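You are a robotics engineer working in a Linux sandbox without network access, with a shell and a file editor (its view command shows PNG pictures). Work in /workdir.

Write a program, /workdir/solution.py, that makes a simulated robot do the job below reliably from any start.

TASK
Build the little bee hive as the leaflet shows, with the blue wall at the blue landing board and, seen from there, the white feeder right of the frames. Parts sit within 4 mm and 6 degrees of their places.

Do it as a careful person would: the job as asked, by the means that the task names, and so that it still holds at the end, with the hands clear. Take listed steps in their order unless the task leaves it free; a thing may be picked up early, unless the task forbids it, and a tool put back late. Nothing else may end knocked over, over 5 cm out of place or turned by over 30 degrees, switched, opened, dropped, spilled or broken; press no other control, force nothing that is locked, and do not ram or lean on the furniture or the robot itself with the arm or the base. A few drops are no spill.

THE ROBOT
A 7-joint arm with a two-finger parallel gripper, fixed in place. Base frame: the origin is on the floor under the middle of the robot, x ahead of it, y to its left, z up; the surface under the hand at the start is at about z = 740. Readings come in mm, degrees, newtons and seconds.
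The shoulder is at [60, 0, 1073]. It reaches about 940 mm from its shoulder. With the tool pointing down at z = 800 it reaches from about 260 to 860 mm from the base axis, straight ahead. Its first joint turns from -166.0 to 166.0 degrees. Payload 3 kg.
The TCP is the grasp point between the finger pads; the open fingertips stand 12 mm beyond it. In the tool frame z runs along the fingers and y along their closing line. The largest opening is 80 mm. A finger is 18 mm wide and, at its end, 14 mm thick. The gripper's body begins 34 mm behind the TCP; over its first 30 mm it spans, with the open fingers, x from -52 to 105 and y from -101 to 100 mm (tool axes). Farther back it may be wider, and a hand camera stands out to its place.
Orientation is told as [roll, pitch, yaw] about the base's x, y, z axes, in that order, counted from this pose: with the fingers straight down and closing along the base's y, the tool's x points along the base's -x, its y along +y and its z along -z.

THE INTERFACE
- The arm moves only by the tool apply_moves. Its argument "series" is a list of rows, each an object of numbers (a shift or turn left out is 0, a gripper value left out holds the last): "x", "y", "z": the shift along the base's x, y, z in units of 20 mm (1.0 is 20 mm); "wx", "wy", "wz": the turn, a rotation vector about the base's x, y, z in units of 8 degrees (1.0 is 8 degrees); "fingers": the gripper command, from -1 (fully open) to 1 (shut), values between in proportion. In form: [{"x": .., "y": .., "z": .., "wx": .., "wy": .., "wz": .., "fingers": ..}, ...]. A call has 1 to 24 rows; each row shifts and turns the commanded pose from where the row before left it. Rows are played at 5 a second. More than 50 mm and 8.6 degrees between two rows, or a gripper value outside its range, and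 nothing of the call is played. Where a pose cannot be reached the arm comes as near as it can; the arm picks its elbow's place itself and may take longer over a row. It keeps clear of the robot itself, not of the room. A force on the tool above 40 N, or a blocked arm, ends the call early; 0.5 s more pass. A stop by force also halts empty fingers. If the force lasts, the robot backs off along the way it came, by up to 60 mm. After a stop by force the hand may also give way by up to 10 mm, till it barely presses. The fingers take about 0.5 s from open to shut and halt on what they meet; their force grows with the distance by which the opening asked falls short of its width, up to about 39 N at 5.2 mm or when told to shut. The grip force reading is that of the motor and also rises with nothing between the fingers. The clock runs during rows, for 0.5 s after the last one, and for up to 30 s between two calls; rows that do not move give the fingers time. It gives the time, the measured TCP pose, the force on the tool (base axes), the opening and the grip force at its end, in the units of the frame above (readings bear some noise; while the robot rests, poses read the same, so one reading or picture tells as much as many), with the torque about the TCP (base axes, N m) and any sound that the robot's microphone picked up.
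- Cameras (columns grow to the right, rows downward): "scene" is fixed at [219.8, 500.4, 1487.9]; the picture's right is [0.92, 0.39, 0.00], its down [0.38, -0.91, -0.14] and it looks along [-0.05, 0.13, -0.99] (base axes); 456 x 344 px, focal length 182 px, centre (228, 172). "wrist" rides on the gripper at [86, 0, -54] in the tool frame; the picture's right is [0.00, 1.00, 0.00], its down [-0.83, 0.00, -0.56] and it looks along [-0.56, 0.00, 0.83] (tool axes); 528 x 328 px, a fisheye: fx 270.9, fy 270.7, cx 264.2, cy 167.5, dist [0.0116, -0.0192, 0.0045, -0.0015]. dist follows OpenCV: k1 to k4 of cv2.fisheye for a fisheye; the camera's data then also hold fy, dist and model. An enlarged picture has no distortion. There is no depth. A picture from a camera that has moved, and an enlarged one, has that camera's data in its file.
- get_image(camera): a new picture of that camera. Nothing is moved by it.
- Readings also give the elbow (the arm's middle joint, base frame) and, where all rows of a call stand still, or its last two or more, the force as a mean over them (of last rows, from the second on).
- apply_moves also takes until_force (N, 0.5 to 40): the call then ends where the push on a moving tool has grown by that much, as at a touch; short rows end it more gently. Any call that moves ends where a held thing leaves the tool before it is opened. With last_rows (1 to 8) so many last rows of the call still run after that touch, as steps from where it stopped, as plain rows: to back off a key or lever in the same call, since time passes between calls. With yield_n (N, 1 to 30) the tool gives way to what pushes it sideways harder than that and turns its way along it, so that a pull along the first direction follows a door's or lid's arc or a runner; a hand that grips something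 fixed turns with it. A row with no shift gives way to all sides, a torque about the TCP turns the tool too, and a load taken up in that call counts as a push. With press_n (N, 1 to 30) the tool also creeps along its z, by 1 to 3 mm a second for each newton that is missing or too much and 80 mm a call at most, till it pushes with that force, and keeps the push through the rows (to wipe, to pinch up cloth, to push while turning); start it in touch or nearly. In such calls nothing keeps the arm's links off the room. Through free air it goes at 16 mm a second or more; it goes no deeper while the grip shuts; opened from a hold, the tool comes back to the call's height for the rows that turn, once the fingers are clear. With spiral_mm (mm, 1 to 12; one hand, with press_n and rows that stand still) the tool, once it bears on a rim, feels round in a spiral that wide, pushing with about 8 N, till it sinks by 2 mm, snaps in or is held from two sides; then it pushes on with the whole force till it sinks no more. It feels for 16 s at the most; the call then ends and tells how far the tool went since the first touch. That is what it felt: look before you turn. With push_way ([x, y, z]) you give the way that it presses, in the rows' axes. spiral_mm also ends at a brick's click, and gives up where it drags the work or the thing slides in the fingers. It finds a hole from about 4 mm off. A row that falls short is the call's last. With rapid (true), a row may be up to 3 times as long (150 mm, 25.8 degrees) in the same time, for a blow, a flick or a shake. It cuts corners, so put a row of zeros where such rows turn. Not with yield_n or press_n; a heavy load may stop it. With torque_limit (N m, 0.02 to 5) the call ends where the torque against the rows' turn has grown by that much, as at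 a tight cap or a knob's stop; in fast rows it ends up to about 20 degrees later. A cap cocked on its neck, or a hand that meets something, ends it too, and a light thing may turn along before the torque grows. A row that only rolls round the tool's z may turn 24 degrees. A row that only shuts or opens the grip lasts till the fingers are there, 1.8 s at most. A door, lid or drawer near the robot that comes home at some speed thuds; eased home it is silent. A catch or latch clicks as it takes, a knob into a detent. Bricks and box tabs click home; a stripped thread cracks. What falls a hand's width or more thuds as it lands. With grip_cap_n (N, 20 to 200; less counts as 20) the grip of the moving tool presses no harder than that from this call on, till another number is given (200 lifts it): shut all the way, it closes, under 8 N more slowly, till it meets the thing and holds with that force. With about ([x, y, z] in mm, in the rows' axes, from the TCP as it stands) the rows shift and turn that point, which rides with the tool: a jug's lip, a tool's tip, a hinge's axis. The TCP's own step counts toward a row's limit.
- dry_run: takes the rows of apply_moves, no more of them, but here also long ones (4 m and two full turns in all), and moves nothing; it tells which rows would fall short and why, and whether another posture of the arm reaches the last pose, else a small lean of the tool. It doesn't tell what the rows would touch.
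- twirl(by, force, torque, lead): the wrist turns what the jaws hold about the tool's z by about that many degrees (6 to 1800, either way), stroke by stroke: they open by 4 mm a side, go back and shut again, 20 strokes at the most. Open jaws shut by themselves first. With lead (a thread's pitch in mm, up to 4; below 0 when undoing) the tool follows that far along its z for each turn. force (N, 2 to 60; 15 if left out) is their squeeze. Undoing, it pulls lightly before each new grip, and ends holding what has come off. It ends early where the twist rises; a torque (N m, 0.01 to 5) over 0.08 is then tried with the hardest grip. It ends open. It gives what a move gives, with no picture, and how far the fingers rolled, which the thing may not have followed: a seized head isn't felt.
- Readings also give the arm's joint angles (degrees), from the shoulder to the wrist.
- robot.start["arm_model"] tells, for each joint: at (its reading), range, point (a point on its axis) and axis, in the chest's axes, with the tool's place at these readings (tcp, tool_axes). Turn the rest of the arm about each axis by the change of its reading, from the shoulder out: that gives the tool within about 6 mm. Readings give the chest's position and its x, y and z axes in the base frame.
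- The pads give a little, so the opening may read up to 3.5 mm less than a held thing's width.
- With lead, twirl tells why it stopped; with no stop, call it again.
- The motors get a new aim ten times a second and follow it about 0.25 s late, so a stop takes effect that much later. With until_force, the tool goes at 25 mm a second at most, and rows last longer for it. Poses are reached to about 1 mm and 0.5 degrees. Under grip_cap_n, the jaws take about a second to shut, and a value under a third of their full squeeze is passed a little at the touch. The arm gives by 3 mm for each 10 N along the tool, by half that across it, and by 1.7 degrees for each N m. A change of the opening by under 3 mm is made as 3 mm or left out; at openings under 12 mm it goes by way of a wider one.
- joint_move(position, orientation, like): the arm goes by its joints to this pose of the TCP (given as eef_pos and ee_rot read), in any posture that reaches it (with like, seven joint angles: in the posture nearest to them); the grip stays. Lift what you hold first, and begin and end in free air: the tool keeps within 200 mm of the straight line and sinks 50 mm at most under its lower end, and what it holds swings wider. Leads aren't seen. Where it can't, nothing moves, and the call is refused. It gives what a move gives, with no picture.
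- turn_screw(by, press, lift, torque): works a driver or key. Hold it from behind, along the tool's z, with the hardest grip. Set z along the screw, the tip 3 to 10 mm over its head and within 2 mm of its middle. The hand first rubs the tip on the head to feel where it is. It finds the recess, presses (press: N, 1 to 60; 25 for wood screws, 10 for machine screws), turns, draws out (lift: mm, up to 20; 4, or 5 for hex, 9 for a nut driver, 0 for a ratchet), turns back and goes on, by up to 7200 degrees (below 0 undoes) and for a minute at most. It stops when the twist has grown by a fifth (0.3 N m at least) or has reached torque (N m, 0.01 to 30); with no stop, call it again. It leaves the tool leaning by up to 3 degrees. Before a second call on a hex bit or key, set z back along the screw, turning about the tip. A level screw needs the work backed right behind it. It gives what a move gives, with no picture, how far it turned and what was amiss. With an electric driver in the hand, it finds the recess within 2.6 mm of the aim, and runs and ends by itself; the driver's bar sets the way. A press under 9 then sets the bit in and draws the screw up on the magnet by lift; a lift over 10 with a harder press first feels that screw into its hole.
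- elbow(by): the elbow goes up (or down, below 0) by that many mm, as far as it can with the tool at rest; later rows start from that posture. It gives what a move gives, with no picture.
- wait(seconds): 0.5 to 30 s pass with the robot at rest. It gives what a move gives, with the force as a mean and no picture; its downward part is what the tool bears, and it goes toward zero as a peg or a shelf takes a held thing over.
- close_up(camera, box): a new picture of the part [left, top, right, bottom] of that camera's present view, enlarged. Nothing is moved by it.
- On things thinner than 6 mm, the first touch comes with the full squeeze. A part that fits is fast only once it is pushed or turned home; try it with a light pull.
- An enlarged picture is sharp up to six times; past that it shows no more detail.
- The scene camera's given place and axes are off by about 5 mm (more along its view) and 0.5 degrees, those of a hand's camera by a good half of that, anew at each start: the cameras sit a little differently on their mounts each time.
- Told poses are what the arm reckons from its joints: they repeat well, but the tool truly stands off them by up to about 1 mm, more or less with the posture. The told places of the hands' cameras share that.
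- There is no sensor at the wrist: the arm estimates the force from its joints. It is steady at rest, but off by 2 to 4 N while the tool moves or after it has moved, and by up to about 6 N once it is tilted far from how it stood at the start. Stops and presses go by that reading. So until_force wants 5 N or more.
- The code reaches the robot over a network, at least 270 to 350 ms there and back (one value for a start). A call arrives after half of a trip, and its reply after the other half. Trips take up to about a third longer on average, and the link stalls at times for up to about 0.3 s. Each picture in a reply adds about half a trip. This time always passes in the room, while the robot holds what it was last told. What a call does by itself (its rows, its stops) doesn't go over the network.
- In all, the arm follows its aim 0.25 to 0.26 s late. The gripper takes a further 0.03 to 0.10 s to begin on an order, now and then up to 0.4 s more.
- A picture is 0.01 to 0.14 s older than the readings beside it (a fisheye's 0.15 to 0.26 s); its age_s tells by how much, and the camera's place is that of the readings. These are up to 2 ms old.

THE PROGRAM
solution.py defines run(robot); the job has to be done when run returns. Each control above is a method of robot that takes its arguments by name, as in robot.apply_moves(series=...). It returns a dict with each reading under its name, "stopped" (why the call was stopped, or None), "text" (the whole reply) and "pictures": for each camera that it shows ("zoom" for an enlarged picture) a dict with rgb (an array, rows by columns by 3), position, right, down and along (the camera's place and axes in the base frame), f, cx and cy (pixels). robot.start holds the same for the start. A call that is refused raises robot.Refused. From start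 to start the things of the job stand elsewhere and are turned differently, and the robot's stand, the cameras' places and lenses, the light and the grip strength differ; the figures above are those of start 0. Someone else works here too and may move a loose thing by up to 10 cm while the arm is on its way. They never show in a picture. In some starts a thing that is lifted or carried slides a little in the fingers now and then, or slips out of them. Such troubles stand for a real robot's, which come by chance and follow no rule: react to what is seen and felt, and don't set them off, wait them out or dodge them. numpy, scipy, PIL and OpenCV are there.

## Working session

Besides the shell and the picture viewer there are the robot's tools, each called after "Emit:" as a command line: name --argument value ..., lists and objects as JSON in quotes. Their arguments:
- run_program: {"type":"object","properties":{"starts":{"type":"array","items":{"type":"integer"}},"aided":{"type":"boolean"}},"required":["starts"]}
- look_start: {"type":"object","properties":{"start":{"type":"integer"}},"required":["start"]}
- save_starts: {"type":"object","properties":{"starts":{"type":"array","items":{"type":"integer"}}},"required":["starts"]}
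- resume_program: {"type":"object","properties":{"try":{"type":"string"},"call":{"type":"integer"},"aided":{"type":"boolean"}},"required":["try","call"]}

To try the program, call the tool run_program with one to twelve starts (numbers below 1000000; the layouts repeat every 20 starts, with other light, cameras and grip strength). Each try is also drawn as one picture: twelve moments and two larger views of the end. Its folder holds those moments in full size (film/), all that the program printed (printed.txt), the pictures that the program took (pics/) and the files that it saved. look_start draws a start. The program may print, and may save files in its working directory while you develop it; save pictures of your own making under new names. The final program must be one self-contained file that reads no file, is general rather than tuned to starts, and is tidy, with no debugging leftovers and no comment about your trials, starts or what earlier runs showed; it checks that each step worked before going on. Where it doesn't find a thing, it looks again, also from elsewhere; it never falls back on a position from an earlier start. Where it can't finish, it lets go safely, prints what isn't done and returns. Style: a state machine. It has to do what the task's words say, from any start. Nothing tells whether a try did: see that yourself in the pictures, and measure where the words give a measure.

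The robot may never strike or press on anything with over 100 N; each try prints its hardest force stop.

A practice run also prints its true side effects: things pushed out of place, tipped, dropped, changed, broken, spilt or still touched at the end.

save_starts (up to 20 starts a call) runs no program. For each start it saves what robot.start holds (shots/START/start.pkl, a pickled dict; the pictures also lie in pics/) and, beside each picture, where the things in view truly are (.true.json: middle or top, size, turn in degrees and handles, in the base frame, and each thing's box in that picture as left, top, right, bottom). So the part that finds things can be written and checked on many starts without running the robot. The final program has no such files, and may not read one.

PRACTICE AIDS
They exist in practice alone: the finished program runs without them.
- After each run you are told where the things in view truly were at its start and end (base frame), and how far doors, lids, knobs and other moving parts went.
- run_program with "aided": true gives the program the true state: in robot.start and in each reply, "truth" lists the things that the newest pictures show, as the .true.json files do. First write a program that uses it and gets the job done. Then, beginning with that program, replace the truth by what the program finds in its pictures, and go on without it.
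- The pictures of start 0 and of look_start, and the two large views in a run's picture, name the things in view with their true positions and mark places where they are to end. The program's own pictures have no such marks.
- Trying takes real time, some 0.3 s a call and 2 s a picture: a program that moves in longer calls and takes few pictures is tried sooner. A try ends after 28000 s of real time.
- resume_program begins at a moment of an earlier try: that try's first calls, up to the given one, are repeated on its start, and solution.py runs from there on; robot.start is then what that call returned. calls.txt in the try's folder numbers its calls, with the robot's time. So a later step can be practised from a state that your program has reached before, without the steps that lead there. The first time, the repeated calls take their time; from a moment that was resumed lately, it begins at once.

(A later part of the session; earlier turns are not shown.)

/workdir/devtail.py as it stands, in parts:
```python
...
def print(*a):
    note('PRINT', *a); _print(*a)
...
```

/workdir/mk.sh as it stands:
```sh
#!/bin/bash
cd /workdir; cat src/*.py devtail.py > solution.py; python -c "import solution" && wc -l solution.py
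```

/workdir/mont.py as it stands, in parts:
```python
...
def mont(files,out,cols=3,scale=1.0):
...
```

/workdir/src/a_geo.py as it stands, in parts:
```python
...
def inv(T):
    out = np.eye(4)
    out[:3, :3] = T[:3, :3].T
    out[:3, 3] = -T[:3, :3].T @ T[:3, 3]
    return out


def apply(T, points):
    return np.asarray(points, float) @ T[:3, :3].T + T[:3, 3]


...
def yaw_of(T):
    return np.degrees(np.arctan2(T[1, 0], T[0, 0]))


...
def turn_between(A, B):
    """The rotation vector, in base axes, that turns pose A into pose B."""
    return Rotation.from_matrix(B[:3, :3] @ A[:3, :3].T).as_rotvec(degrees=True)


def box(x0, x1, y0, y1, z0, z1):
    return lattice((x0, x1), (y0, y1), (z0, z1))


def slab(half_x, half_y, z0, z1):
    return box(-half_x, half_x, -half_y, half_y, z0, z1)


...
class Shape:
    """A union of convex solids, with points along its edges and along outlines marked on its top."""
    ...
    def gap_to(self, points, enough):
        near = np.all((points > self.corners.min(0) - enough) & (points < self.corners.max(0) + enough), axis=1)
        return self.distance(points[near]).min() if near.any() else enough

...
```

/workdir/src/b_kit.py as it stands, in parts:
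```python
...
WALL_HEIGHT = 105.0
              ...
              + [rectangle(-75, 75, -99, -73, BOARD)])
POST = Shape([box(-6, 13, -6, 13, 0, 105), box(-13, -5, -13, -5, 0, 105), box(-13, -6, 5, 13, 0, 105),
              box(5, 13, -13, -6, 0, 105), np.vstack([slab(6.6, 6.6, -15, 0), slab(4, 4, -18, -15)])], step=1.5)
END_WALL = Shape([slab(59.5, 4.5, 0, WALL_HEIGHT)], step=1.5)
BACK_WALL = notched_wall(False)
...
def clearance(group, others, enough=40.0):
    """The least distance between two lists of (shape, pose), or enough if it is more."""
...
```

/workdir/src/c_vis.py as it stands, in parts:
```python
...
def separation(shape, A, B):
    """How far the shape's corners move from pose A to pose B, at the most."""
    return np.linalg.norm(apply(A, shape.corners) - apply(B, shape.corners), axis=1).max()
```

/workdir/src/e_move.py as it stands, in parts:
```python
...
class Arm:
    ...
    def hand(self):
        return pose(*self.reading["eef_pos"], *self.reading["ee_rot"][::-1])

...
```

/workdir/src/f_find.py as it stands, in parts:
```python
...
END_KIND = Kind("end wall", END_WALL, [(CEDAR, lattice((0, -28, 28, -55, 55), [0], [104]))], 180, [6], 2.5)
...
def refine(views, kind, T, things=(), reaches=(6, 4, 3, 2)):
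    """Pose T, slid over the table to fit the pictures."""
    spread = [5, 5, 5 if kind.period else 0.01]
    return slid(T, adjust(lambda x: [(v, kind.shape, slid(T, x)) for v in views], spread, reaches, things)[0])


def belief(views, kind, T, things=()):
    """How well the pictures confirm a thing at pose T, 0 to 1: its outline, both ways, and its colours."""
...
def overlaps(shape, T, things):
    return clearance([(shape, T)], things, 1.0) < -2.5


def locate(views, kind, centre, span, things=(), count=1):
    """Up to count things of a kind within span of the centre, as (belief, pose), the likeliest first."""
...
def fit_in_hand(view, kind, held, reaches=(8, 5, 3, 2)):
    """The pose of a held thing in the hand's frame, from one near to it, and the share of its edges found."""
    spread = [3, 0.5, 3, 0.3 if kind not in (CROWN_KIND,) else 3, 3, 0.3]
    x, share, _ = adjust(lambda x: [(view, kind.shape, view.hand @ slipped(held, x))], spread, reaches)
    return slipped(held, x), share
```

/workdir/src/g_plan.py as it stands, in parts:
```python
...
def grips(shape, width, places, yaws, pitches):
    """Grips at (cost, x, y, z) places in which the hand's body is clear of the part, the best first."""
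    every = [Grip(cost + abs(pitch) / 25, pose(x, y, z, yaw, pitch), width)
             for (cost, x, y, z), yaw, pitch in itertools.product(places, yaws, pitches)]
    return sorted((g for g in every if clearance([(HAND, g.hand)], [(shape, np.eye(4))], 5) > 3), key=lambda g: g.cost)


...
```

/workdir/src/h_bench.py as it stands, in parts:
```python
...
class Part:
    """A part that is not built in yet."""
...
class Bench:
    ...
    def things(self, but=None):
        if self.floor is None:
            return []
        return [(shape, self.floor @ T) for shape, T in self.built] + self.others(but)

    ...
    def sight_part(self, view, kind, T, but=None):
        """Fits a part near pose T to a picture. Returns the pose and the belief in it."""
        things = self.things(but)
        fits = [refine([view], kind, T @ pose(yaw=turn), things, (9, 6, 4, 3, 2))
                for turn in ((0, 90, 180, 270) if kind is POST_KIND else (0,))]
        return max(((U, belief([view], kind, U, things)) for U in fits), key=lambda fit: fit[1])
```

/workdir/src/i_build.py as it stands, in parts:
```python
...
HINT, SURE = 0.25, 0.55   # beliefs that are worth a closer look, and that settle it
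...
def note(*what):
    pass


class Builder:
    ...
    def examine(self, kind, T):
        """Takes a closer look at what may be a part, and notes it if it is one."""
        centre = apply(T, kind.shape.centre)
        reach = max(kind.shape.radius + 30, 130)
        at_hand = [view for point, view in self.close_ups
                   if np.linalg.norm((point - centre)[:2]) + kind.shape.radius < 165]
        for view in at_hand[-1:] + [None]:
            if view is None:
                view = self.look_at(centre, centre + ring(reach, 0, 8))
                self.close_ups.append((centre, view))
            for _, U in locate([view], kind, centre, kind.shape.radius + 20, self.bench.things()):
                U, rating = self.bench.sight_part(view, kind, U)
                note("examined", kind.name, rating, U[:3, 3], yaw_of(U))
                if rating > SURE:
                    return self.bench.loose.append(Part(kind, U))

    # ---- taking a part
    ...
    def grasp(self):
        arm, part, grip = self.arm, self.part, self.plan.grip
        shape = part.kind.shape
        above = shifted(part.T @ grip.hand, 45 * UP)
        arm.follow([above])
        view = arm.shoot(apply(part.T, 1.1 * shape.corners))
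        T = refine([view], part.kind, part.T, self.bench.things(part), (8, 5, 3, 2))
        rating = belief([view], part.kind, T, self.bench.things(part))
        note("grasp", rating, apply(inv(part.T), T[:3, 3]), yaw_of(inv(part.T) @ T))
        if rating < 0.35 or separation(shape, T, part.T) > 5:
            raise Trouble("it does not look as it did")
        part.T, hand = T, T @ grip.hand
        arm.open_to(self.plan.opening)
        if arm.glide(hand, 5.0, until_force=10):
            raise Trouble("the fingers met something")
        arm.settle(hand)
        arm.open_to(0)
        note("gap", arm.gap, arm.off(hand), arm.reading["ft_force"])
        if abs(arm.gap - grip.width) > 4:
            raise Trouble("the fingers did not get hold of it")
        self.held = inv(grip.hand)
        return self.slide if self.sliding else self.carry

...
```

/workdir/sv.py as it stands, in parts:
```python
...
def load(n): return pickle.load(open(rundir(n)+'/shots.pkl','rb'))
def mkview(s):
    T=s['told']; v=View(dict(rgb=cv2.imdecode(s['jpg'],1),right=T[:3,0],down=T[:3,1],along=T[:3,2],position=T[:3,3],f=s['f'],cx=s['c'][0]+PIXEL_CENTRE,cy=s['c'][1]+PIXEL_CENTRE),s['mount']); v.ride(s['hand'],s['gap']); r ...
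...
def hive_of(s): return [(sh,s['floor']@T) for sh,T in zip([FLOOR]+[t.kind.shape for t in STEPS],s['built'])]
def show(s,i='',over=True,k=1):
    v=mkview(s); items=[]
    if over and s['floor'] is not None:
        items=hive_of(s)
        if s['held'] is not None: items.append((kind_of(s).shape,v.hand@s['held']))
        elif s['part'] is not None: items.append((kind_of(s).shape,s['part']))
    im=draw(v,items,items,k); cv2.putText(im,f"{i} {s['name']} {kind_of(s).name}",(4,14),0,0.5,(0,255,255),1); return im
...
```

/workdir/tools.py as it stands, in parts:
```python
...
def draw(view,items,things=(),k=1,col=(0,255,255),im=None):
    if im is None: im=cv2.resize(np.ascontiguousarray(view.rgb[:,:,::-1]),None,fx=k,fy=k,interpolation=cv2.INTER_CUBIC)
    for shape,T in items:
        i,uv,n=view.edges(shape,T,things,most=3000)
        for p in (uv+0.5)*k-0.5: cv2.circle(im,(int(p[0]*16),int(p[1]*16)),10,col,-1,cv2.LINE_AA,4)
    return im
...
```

View /workdir/pics/m.png

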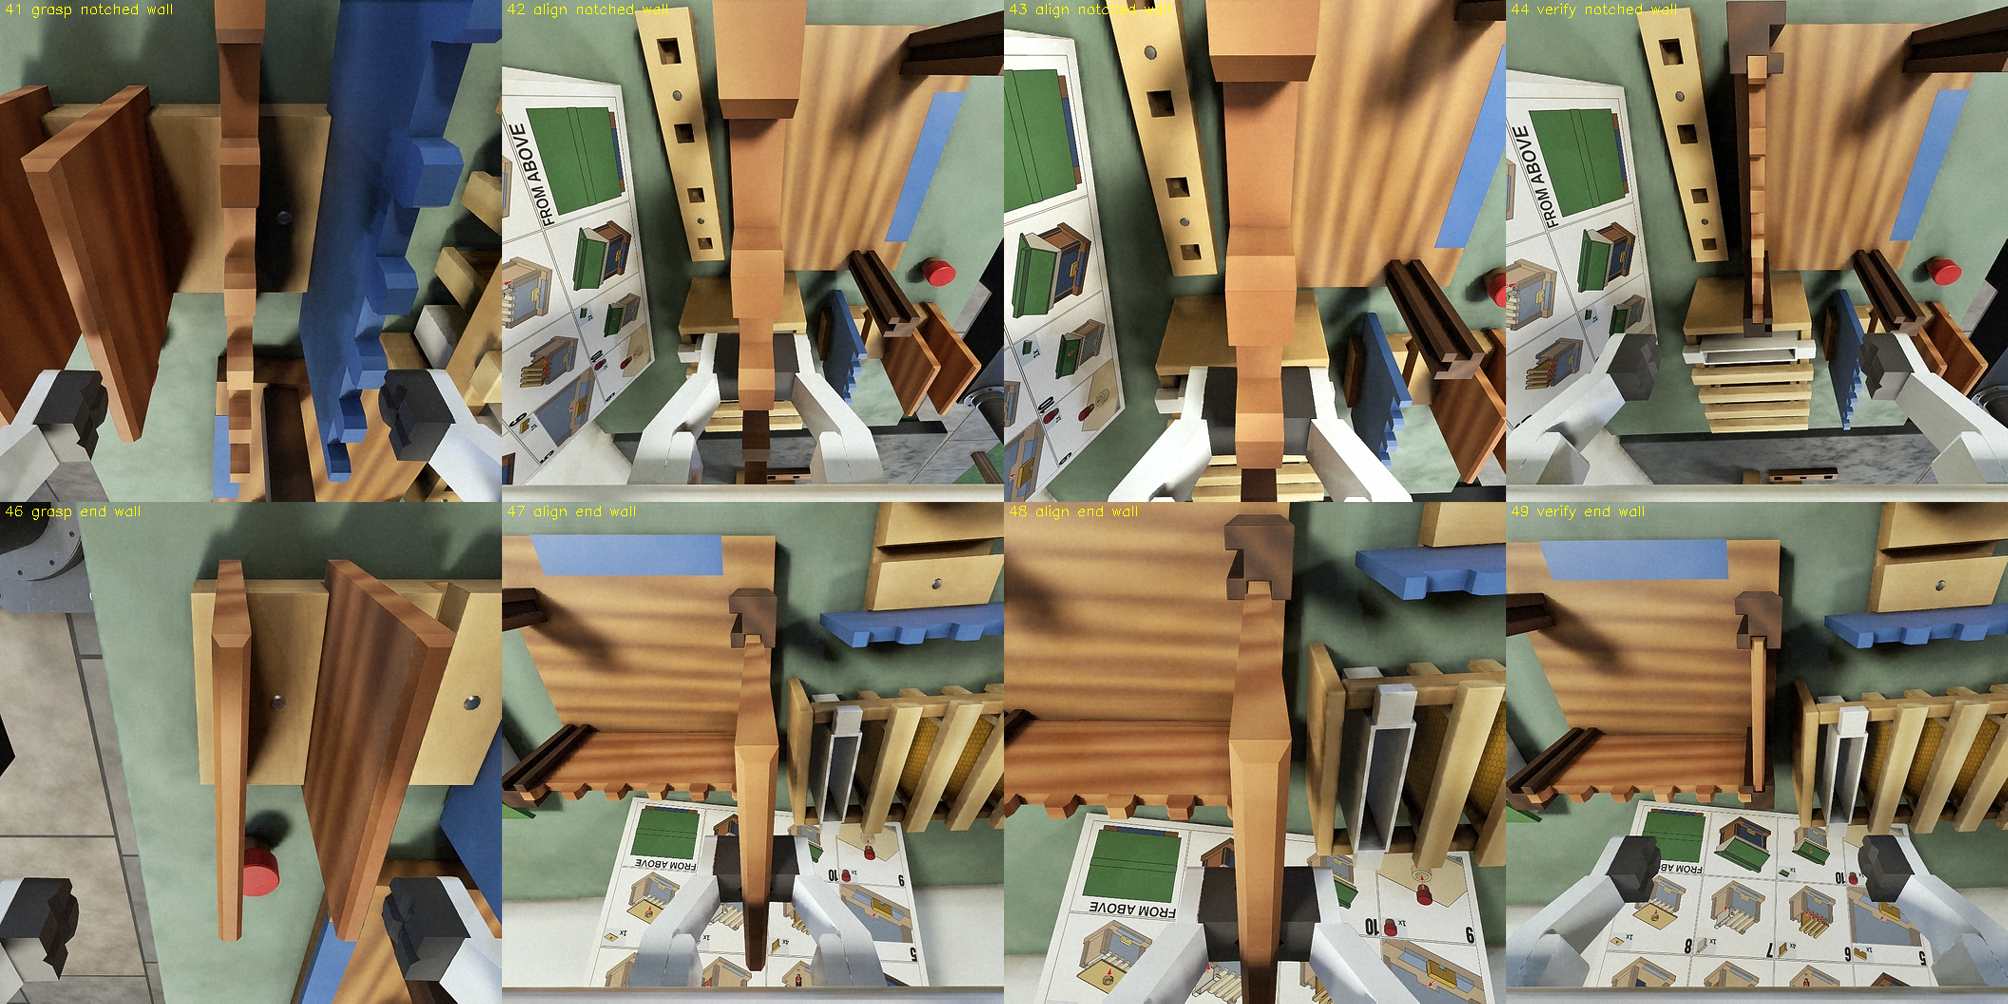

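```bash
cd /workdir && export OMP_NUM_THREADS=1 && python - <<'E'
p='/workdir/src/b_kit.py'; s=open(p).read()
s=s.replace("END_WALL = Shape([slab(59.5, 4.5, 0, WALL_HEIGHT)], step=1.5)","END_WALL = Shape([np.vstack([slab(59.5, 4.5, 2, WALL_HEIGHT - 2), slab(57.5, 2.5, 0, WALL_HEIGHT)])], step=1.5)")
s=s.replace("POST = Shape([box(-6, 13, -6, 13, 0, 105), box(","POST = Shape([np.vstack([box(-6, 13, -6, 9, 0, 105), box(-6, 9, -6, 13, 0, 105)]), box(")
open(p,'w').write(s)
E
cat > t18.py <<'E'
from sv import *
S=load('009'); ims=[]
for i in (46,48,58,49):
    s=S[i]; v=mkview(s)
    if s['held'] is not None:
        h,sh=fit_in_hand(v,END_KIND,inv(STEPS[5].grips[0].hand)); print(i,h[:3,3],turn_between(inv(STEPS[5].grips[0].hand),h),sh); T=v.hand@h
    else: T=refine([v],END_KIND,s['part']); print(i,T[:3,3],belief([v],END_KIND,T))
    it=[(END_WALL,T)]+hive_of(s); ims.append(draw(v,it,it,2)[:,300:760])
mont(ims,'pics/m.png',4,1)
E
python t18.py
```

```text
46 [ 70.16 384.28 746.  ] 0.8717741003296972
48 [  1.18   0.18 -94.07] [-0.03 -0.36  0.  ] 0.7790055248618785
58 [ 70.12 430.31 746.  ] 0.783087517238419
49 [230.93 574.3  762.44] 0.6560773754994093
```

View /workdir/pics/m.png

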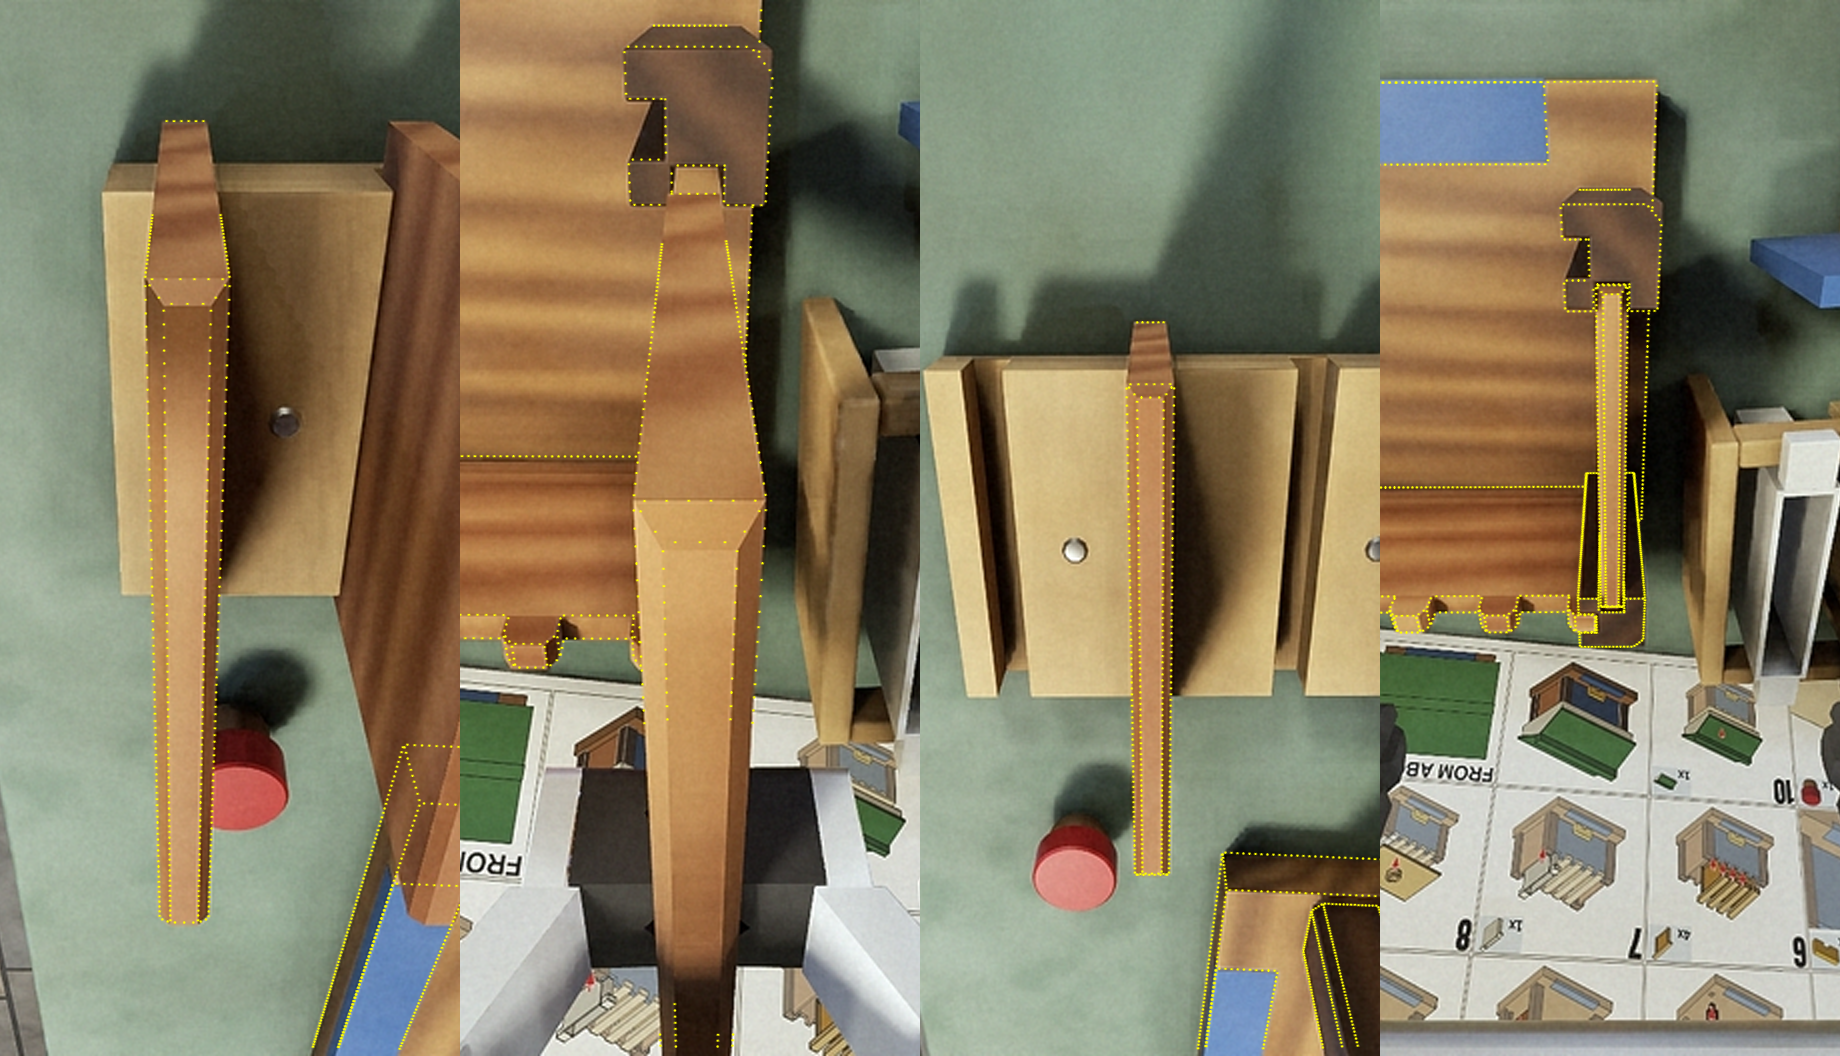

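```bash
cd /workdir && export OMP_NUM_THREADS=1 && python - <<'E'
p='/workdir/src/b_kit.py'; s=open(p).read()
s=s.replace("slab(59.5, 4.5, 2, WALL_HEIGHT - 2), slab(57.5, 2.5, 0, WALL_HEIGHT)","slab(59.5, 4.5, 2.4, WALL_HEIGHT - 2.4), slab(57.1, 2.3, 0, WALL_HEIGHT)")
open(p,'w').write(s)
p='/workdir/src/f_find.py'; s=open(p).read()
s=s.replace('''    return clearance([(shape, T)], things, 1.0) < -2.5
''','''    core = apply(T, [solid.mean(0) for solid in shape.solids])
    return (clearance([(shape, T)], things, 1.0) < -2.5
            or any(other.gap_to(apply(inv(U), core), 1.0) < -1 for other, U in things))
''')
open(p,'w').write(s)
p='/workdir/src/i_build.py'; s=open(p).read()
s=s.replace('''            for _, U in locate([view], kind, centre, kind.shape.radius + 20, self.bench.things()):
                U, rating = self.bench.sight_part(view, kind, U)
                note("examined", kind.name, rating, U[:3, 3], yaw_of(U))
                if rating > SURE:
                    return self.bench.loose.append(Part(kind, U))
''','''            U, rating = self.bench.sight_part(view, kind, T)
            if rating < 0.7:
                for _, guess in locate([view], kind, centre, kind.shape.radius + 20, self.bench.things()):
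                    U, rating = self.bench.sight_part(view, kind, guess)
            note("examined", kind.name, rating, U[:3, 3], yaw_of(U))
            if rating > SURE and not overlaps(kind.shape, U, self.bench.things()):
                return self.bench.loose.append(Part(kind, U))
''')
s=s.replace("if rating < 0.35 or separation(shape, T, part.T) > 5:","if separation(shape, T, part.T) > 5:")
open(p,'w').write(s)
E
./mk.sh
```

```text
1450 solution.py
```

Emit:
run_program --starts '[18,3,7]'

```text
start 18: the program ran to its end; ended at 414 s after 242 calls; force stops 0; side effects: none; picture: runs/010_start18/film.png
truly, at the start (base frame, mm): hive floor board middle [330.0, 551.0, 752.0], turned -3.0 degrees; corner post middle [260.0, 693.0, 807.0], turned 0.0 degrees; corner post middle [320.0, 693.0, 807.0], turned 90.0 degrees; corner post middle [380.0, 693.0, 807.0], turned 0.0 degrees; corner post middle [440.0, 693.0, 807.0], turned 90.0 degrees; end wall middle [70.0, 384.0, 798.0], turned 0.0 degrees; end wall middle [70.0, 430.0, 798.0], turned 0.0 degrees; notched wall middle [70.0, 476.0, 798.0], turned 0.0 degrees; entrance wall middle [70.0, 522.0, 798.0], turned 0.0 degrees; comb frame middle [-34.0, 653.0, 796.0], turned 0.0 degrees; comb frame middle [13.0, 653.0, 796.0], turned 0.0 degrees; comb frame middle [60.0, 653.0, 796.0], turned 0.0 degrees; comb frame middle [107.0, 653.0, 796.0], turned 0.0 degrees; syrup feeder middle [154.0, 653.0, 798.0], turned 0.0 degrees; entrance block middle [498.0, 452.0, 752.0], turned 30.0 degrees; crown board middle [676.0, 423.0, 751.0], turned 0.0 degrees
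truly, at the end (base frame, mm): hive floor board middle [330.0, 552.0, 752.0], turned -3.0 degrees; corner post middle [234.0, 638.0, 807.0], turned 87.0 degrees; corner post middle [434.0, 627.0, 807.0], turned -3.0 degrees; corner post middle [426.0, 495.0, 807.0], turned -93.0 degrees; corner post middle [227.0, 507.0, 807.0], turned 177.0 degrees; end wall middle [230.0, 573.0, 816.0], turned 87.0 degrees; end wall middle [73.0, 430.0, 798.0], turned 0.0 degrees; notched wall middle [335.0, 633.0, 816.0], turned 176.0 degrees; entrance wall middle [70.0, 522.0, 798.0], turned 0.0 degrees; comb frame middle [-34.0, 653.0, 796.0], turned 0.0 degrees; comb frame middle [13.0, 653.0, 796.0], turned 0.0 degrees; comb frame middle [60.0, 653.0, 796.0], turned 0.0 degrees; comb frame middle [107.0, 653.0, 796.0], turned 0.0 degrees; syrup feeder middle [154.0, 653.0, 798.0], turned 0.0 degrees; entrance block middle [498.0, 452.0, 752.0], turned 30.0 degrees; crown board middle [676.0, 423.0, 751.0], turned 0.0 degrees
end wall: the arm was stopped: stopped in row 4: the held thing left the tool; the commanded pose is now the measured one
Not done: end wall, blue wall, entrance block, frame, frame, frame, frame, feeder, crown board, plug, roof
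t=414 cpu=45 shots=49

start 3: the program ran to its end; ended at 486 s after 259 calls; force stops 0; side effects: none; picture: runs/010_start3/film.png
truly, at the start (base frame, mm): hive floor board middle [444.0, -332.0, 752.0], turned -87.0 degrees; corner post middle [593.0, -260.0, 807.0], turned -90.0 degrees; corner post middle [593.0, -320.0, 807.0], turned 0.0 degrees; corner post middle [593.0, -380.0, 807.0], turned -90.0 degrees; corner post middle [593.0, -440.0, 807.0], turned 0.0 degrees; end wall middle [284.0, -70.0, 798.0], turned -90.0 degrees; end wall middle [330.0, -70.0, 798.0], turned -90.0 degrees; notched wall middle [376.0, -70.0, 798.0], turned -90.0 degrees; entrance wall middle [422.0, -70.0, 798.0], turned -90.0 degrees; comb frame middle [553.0, 34.0, 796.0], turned -90.0 degrees; comb frame middle [553.0, -13.0, 796.0], turned -90.0 degrees; comb frame middle [553.0, -60.0, 796.0], turned -90.0 degrees; comb frame middle [553.0, -107.0, 796.0], turned -90.0 degrees; syrup feeder middle [553.0, -154.0, 798.0], turned -90.0 degrees; entrance block middle [262.0, -294.0, 752.0], turned 85.0 degrees; crown board middle [387.0, -628.0, 751.0], turned -102.0 degrees
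truly, at the end (base frame, mm): hive floor board middle [437.0, -335.0, 752.0], turned -90.0 degrees; corner post middle [386.0, -234.0, 807.0], turned 90.0 degrees; corner post middle [385.0, -435.0, 808.0], turned -180.0 degrees; corner post middle [519.0, -234.0, 808.0], turned 0.0 degrees; corner post middle [520.0, -434.0, 808.0], turned -90.0 degrees; end wall middle [443.0, -433.0, 889.0], turned 3.0 degrees; end wall middle [453.0, -234.0, 816.0], turned 0.0 degrees; notched wall middle [520.0, -334.0, 817.0], turned -90.0 degrees; entrance wall middle [422.0, -70.0, 798.0], turned -90.0 degrees; comb frame middle [553.0, 34.0, 796.0], turned -90.0 degrees; comb frame middle [553.0, -13.0, 796.0], turned -90.0 degrees; comb frame middle [553.0, -60.0, 796.0], turned -90.0 degrees; comb frame middle [553.0, -107.0, 796.0], turned -90.0 degrees; syrup feeder middle [553.0, -154.0, 798.0], turned -90.0 degrees; entrance block middle [262.0, -294.0, 752.0], turned 85.0 degrees; crown board middle [387.0, -628.0, 751.0], turned -102.0 degrees
end wall: it does not go home
Not done: end wall, blue wall, entrance block, frame, frame, frame, frame, feeder, crown board, plug, roof
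t=485 cpu=60 shots=56

start 7: the program ran to its end; ended at 757 s after 438 calls; force stops 0; side effects: none; picture: runs/010_start7/film.png
truly, at the start (base frame, mm): hive floor board middle [558.0, 363.0, 752.0], turned -48.0 degrees; corner post middle [603.0, 518.0, 807.0], turned -45.0 degrees; corner post middle [646.0, 476.0, 807.0], turned 45.0 degrees; corner post middle [688.0, 433.0, 807.0], turned -45.0 degrees; corner post middle [730.0, 391.0, 807.0], turned 45.0 degrees; end wall middle [250.0, 434.0, 798.0], turned -45.0 degrees; end wall middle [283.0, 467.0, 798.0], turned -45.0 degrees; notched wall middle [315.0, 499.0, 798.0], turned -45.0 degrees; entrance wall middle [348.0, 532.0, 798.0], turned -45.0 degrees; comb frame middle [367.0, 698.0, 796.0], turned -45.0 degrees; comb frame middle [400.0, 665.0, 796.0], turned -45.0 degrees; comb frame middle [433.0, 631.0, 796.0], turned -45.0 degrees; comb frame middle [467.0, 598.0, 796.0], turned -45.0 degrees; syrup feeder middle [500.0, 565.0, 798.0], turned -45.0 degrees; entrance block middle [407.0, 261.0, 752.0], turned -106.0 degrees; crown board middle [771.0, 27.0, 751.0], turned 110.0 degrees
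truly, at the end (base frame, mm): hive floor board middle [558.0, 363.0, 752.0], turned -48.0 degrees; corner post middle [551.0, 492.0, 808.0], turned 42.0 degrees; corner post middle [685.0, 342.0, 807.0], turned -48.0 degrees; corner post middle [586.0, 254.0, 807.0], turned -138.0 degrees; corner post middle [453.0, 404.0, 808.0], turned 132.0 degrees; end wall middle [635.0, 298.0, 816.0], turned -138.0 degrees; end wall middle [502.0, 448.0, 816.0], turned 42.0 degrees; notched wall middle [617.0, 417.0, 816.0], turned -48.0 degrees; entrance wall middle [519.0, 330.0, 816.0], turned -48.0 degrees; comb frame middle [340.0, 635.0, 876.0], turned -45.0 degrees; comb frame middle [545.0, 400.0, 823.0], turned 132.0 degrees; comb frame middle [520.0, 426.0, 823.0], turned 132.0 degrees; comb frame middle [570.0, 375.0, 823.0], turned -48.0 degrees; syrup feeder middle [500.0, 565.0, 798.0], turned -45.0 degrees; entrance block middle [515.0, 327.0, 776.0], turned -49.0 degrees; crown board middle [771.0, 27.0, 751.0], turned 110.0 degrees
frame: the arm was stopped: stopped in row 10: the held thing left the tool; the commanded pose is now the measured one
Not done: frame, feeder, crown board, plug, roof
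t=757 cpu=68 shots=87
```

```bash
cd /workdir && grep -v "STATE\|shot\|hint\|examined" runs/010_start18/notes.txt | tail -14; tail -12 runs/010_start18/calls.txt; echo; grep -v "STATE\|shot\|hint\|examined" runs/010_start3/notes.txt | tail -32; echo;  grep -v "STATE\|shot\|hint\|examined" runs/010_start7/notes.txt | tail -62; ls -la --time-style=full-iso runs/010*/film.png
```

```text
349 grasp 0.82 [-0.12,0.23,0.] 0.02
359 gap 9. [0.48,0.4] [0.5,-0.9,1.1]
368 held 0.82 [-0.56,0.19,0.37] [0.06,-0.19,-0.06] hive 0.92 [-0.09,-0.18] 0.03
370 held 0.7 [-0.13,0.02,-0.68] [-0.06,0.58,0.03] hive 0.86 [0.05,0.07] -0.16
376 entry [0.,0.] False 97.99 [0.4,-0.5,-0.7] [0.04,-0.12,-0.01]
382 slide False 1.89 [1.4,-3.8,-0.7] [-0.19,-0.02,0.]
384 seat True -0.81 [1.6,-0.7,-0.7] [-0.02,0.2,0.22]
391 verify 0.89 0.61 [-0.25,0.37] -0.22
391 plan end wall False 0.29 [0.,0.,94.] 0.
397 approach 0.73 0.78
399 grasp 0.87 [-0.15,-0.14,0.] 0.07
409 gap 9. [0.39,0.17] [0.5,-0.4,-0.4]
412 PRINT end wall: the arm was stopped: stopped in row 4: the held thing left the tool; the commanded pose is now the measured one
414 PRINT Not done: end wall, blue wall, entrance block, frame, frame, frame, frame, feeder, crown board, plug, roof
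231 399.4 s apply_moves
232 399.7 s close_up
233 401.4 s apply_moves
234 404.0 s apply_moves
235 405.2 s apply_moves
236 406.4 s apply_moves
237 407.7 s apply_moves
238 408.9 s apply_moves
239 410.6 s apply_moves
240 412.0 s apply_moves
241 413.0 s apply_moves
242 414.0 s apply_moves

319 verify 0.93 0.85 [-0.16,-0.26] 0.7
319 plan notched wall False 1.4 [0.,0.,86.] 0.
329 approach 0.71 0.24
331 grasp 0.68 [0.22,-0.1,0.] 0.12
341 gap 9. [0.34,0.22] [-0.6,0.3,-2.2]
351 held 0.75 [0.13,0.46,-0.3] [-0.03,0.21,0.04] hive 0.92 [0.29,0.12] 0.28
353 held 0.76 [0.02,-0.01,0.3] [0.06,-0.26,0.01] hive 0.95 [-0.23,-0.13] -0.04
361 entry [0.,0.] False 97.56 [-0.2,-1.7,1.4] [0.08,-0.05,0.16]
366 slide False 4.36 [-1.2,-0.6,0.5] [-0.02,-0.13,0.04]
369 seat True -0.14 [-3.,-0.2,1.5] [-0.08,-0.21,0.04]
376 verify 0.9 0.7 [0.45,-0.04] 0.19
376 plan end wall False 2.55 [0.,0.,94.] 0.
388 approach 0.66 0.19
390 grasp 0.76 [-0.09,-0.11,0.] 0.07
400 gap 9. [0.71,0.35] [-1.9,0.3,-0.4]
410 held 0.67 [0.64,0.51,-0.11] [-0.06,1.25,-0.05] hive 0.92 [-0.67,-0.56] 0.09
412 held 0.64 [0.15,-0.07,-0.29] [-0.03,-0.23,-0.] hive 0.92 [0.26,-0.04] -0.24
419 entry [0.,0.] False 98.57 [-2.9,0.7,0.2] [-0.08,-0.27,0.29]
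425 slide False 1.77 [-2.8,0.2,0.2] [-0.21,-0.25,0.22]
428 seat True -1.13 [-0.6,0.3,-0.8] [-0.23,-0.08,0.14]
435 verify 0.9 0.49 [0.36,-0.13] -0.05
435 plan end wall False 4.37 [-30.,0.,99.] 0.
443 approach 0.65 0.87
445 grasp 0.62 [0.03,0.01,0.] 0.05
456 gap 9. [0.86,0.33] [-2.4,-1.2,-1.1]
466 held 0.89 [0.82,0.36,1.43] [-0.02,-0.71,-0.04] hive 0.9 [0.23,0.08] -0.16
468 held 0.81 [-0.69,0.02,1.14] [-0.04,-1.27,0.02] hive 0.89 [-0.03,-0.34] 0.01
475 entry [0.,0.] False 99.96 [-0.5,-0.2,2.5] [-0.14,0.28,0.28]
480 slide True 33.56 [1.6,1.2,0.] [-0.11,0.35,0.12]
482 seat True 31.76 [-0.2,2.2,0.] [-0.14,0.29,0.27]
482 PRINT end wall: it does not go home
485 PRINT Not done: end wall, blue wall, entrance block, frame, frame, frame, frame, feeder, crown board, plug, roof

421 grasp 0.79 [-0.56,0.2,0.] -0.02
431 gap 8.6 [0.03,0.26] [-2.8,0.4,1.3]
440 held 0.78 [0.72,-0.55,-0.35] [0.13,-0.3,-0.04] hive 0.89 [0.29,-0.16] -0.01
442 held 0.7 [-0.05,0.01,0.1] [0.01,-0.04,0.02] hive 0.75 [-0.02,-0.51] -0.13
449 entry [0.,0.] False 98.35 [-1.4,0.9,-0.3] [0.01,-0.23,0.02]
455 slide False 2.35 [0.4,1.2,0.] [-0.07,0.07,0.07]
457 seat True -0.15 [-0.2,0.1,0.8] [0.03,-0.04,-0.03]
464 verify 0.9 0.6 [0.85,0.33] 0.14
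464 plan blue wall False 0.02 [0.,0.,86.] 0.
469 approach 0.78 0.73
471 grasp 0.7 [-0.22,0.68,0.] 0.01
481 gap 9. [0.87,0.35] [-0.5,0.5,-1.4]
490 held 0.73 [0.58,-0.49,-0.34] [0.14,0.3,0.07] hive 0.86 [-0.23,0.03] -0.13
492 held 0.74 [-0.05,-0.03,0.25] [0.08,0.04,-0.04] hive 0.89 [0.66,-0.22] 0.16
499 entry [0.,0.] False 98.11 [0.2,0.3,-1.6] [0.08,0.11,-0.05]
504 slide False 2.41 [0.,0.5,-0.4] [0.06,-0.07,0.03]
506 seat True 0.01 [-0.4,0.6,0.3] [0.06,-0.02,-0.04]
513 verify 0.86 0.79 [-0.45,-0.13] 0.25
513 plan entrance block False 4.05 [0.,-16.5,18.] 0.
519 approach 0.83 1.08
521 grasp 0.81 [-0.22,0.11,0.] -0.
530 gap 55.7 [0.58,0.24] [-0.9,-0.5,0.6]
541 held 0.93 [2.,-0.41,-1.19] [0.05,0.92,-0.11] hive 0.89 [-0.41,0.43] 0.06
544 held 0.11 [0.39,-0.,0.37] [-0.07,-0.,0.07] hive 0.85 [-0.24,0.22] 0.11
552 pushed False -0.24 [-3.,-2.2,-0.7]
558 verify 0.79 0.76 [0.64,0.07] 0.08
558 plan frame False 3.25 [0.,0.,3.] 9.
578 approach 0.89 0.18
581 grasp 0.85 [-0.55,0.33,0.] 0.02
590 gap 19.2 [0.91,0.16] [-1.8,1.1,-1.2]
602 held 0.79 [-0.24,-0.47,-1.31] [-0.01,-0.52,0.08] hive 0.83 [0.56,-0.63] 0.04
604 held 0.8 [-0.04,-0.07,-0.39] [0.,0.42,-0.06] hive 0.79 [0.3,0.31] 0.06
611 entry [0.,0.] False 75.9 [-1.5,0.6,1.] [0.04,-0.18,0.11]
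616 slide False 3.7 [-1.9,0.7,0.3] [0.01,-0.19,0.05]
617 seat False 0.2 [-2.,0.9,-0.3] [0.05,-0.2,-0.03]
624 verify 0.77 0.63 [1.04,0.14] 0.1
624 plan frame False 0.01 [0.,0.,-6.] 0.
633 approach 0.89 0.59
635 grasp 0.85 [0.35,0.26,0.] 0.06
645 gap 20. [0.42,0.11] [-1.7,0.4,-1.3]
657 held 0.9 [0.47,-0.43,-1.31] [-0.,0.41,0.16] hive 0.82 [0.12,-0.24] -0.05
659 held 0.87 [0.18,-0.02,-0.03] [-0.02,-0.06,-0.03] hive 0.73 [-0.01,0.23] 0.01
666 entry [0.,0.] False 85.77 [-0.9,0.2,-0.3] [0.13,-0.1,-0.19]
671 slide False 2.67 [-1.8,0.5,-0.9] [-0.03,-0.26,0.03]
674 seat True -1.43 [-2.2,0.3,0.8] [0.08,-0.08,0.]
680 verify 0.83 0.76 [-1.26,-0.4] 0.06
680 plan frame False 1. [0.,0.,-6.] 0.
690 approach 0.89 0.88
692 grasp 0.85 [-0.42,-0.43,0.] 0.03
701 gap 20. [0.42,0.13] [-0.4,0.9,-0.3]
709 held 0.82 [-0.22,-0.53,-1.6] [0.02,0.15,0.1] hive 0.88 [0.18,-0.71] 0.07
711 held 0.73 [0.04,-0.04,0.18] [0.01,-0.17,-0.05] hive 0.83 [0.11,0.12] -0.05
718 entry [0.,0.] False 85.88 [-0.8,0.8,0.3] [-0.05,-0.07,-0.07]
723 slide False 3.58 [-0.7,1.,-1.1] [-0.08,-0.18,0.16]
726 seat True -1.02 [0.1,0.1,0.3] [0.08,0.01,0.06]
733 verify 0.84 0.61 [0.72,0.84] 0.01
733 plan frame False 1.01 [0.,0.,3.] 0.
739 approach 0.89 0.44
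741 grasp 0.8 [0.14,-0.25,0.] 0.03
752 gap 19.2 [0.89,0.44] [-0.3,1.1,-0.4]
756 PRINT frame: the arm was stopped: stopped in row 10: the held thing left the tool; the commanded pose is now the measured one
757 PRINT Not done: frame, feeder, crown board, plug, roof
-rw-r--r-- 1 agent agent 1574294 1970-01-01 00:00:00.000000000 +0000 runs/010_start18/film.png
-rw-r--r-- 1 agent agent 1614728 1970-01-01 00:00:00.000000000 +0000 runs/010_start3/film.png
-rw-r--r-- 1 agent agent 1567412 1970-01-01 00:00:00.000000000 +0000 runs/010_start7/film.png
```

View /workdir/runs/010_start7/film.png

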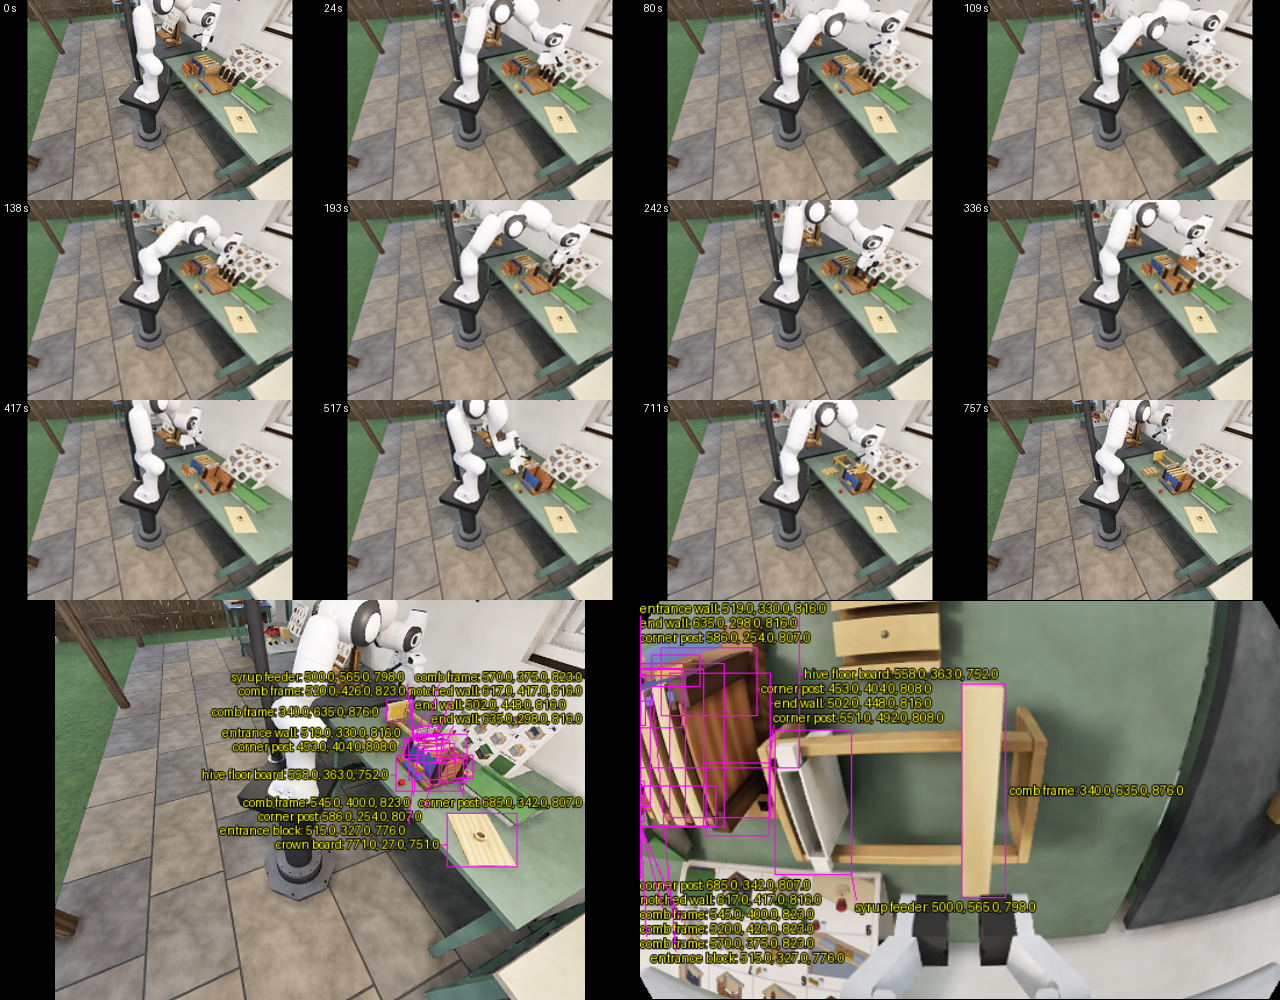

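```bash
cd /workdir && export OMP_NUM_THREADS=1 && python - <<'E'
from sv import *
S=load('010_start3')
ims=[show(S[i],i) for i in (53,54,55)]
import glob
f=sorted(glob.glob('runs/010_start3/film/*')); print(f)
mont(ims+[cv2.imread(x) for x in f[-3:]],'pics/m.png',3,1.2)
E
tail -22 runs/010_start3/calls.txt | tr '\n' ';'
```

```text
['runs/010_start3/film/00_0s.png', 'runs/010_start3/film/01_21s.png', 'runs/010_start3/film/02_53s.png', 'runs/010_start3/film/03_73s.png', 'runs/010_start3/film/04_113s.png', 'runs/010_start3/film/05_144s.png', 'runs/010_start3/film/06_179s.png', 'runs/010_start3/film/07_222s.png', 'runs/010_start3/film/08_280s.png', 'runs/010_start3/film/09_329s.png', 'runs/010_start3/film/10_412s.png', 'runs/010_start3/film/11_486s.png']
238 447.7 s apply_moves;239 450.7 s apply_moves;240 452.1 s apply_moves;241 453.4 s apply_moves;242 454.6 s apply_moves;243 456.0 s apply_moves;244 457.7 s apply_moves;245 461.1 s apply_moves;246 464.3 s joint_move;247 464.7 s dry_run;248 466.2 s apply_moves;249 466.6 s close_up;250 468.1 s apply_moves;251 468.5 s close_up;252 470.1 s apply_moves;253 471.4 s apply_moves;254 472.7 s apply_moves;255 475.3 s apply_moves;256 480.2 s apply_moves;257 482.5 s apply_moves;258 484.0 s apply_moves;259 485.4 s apply_moves;
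```

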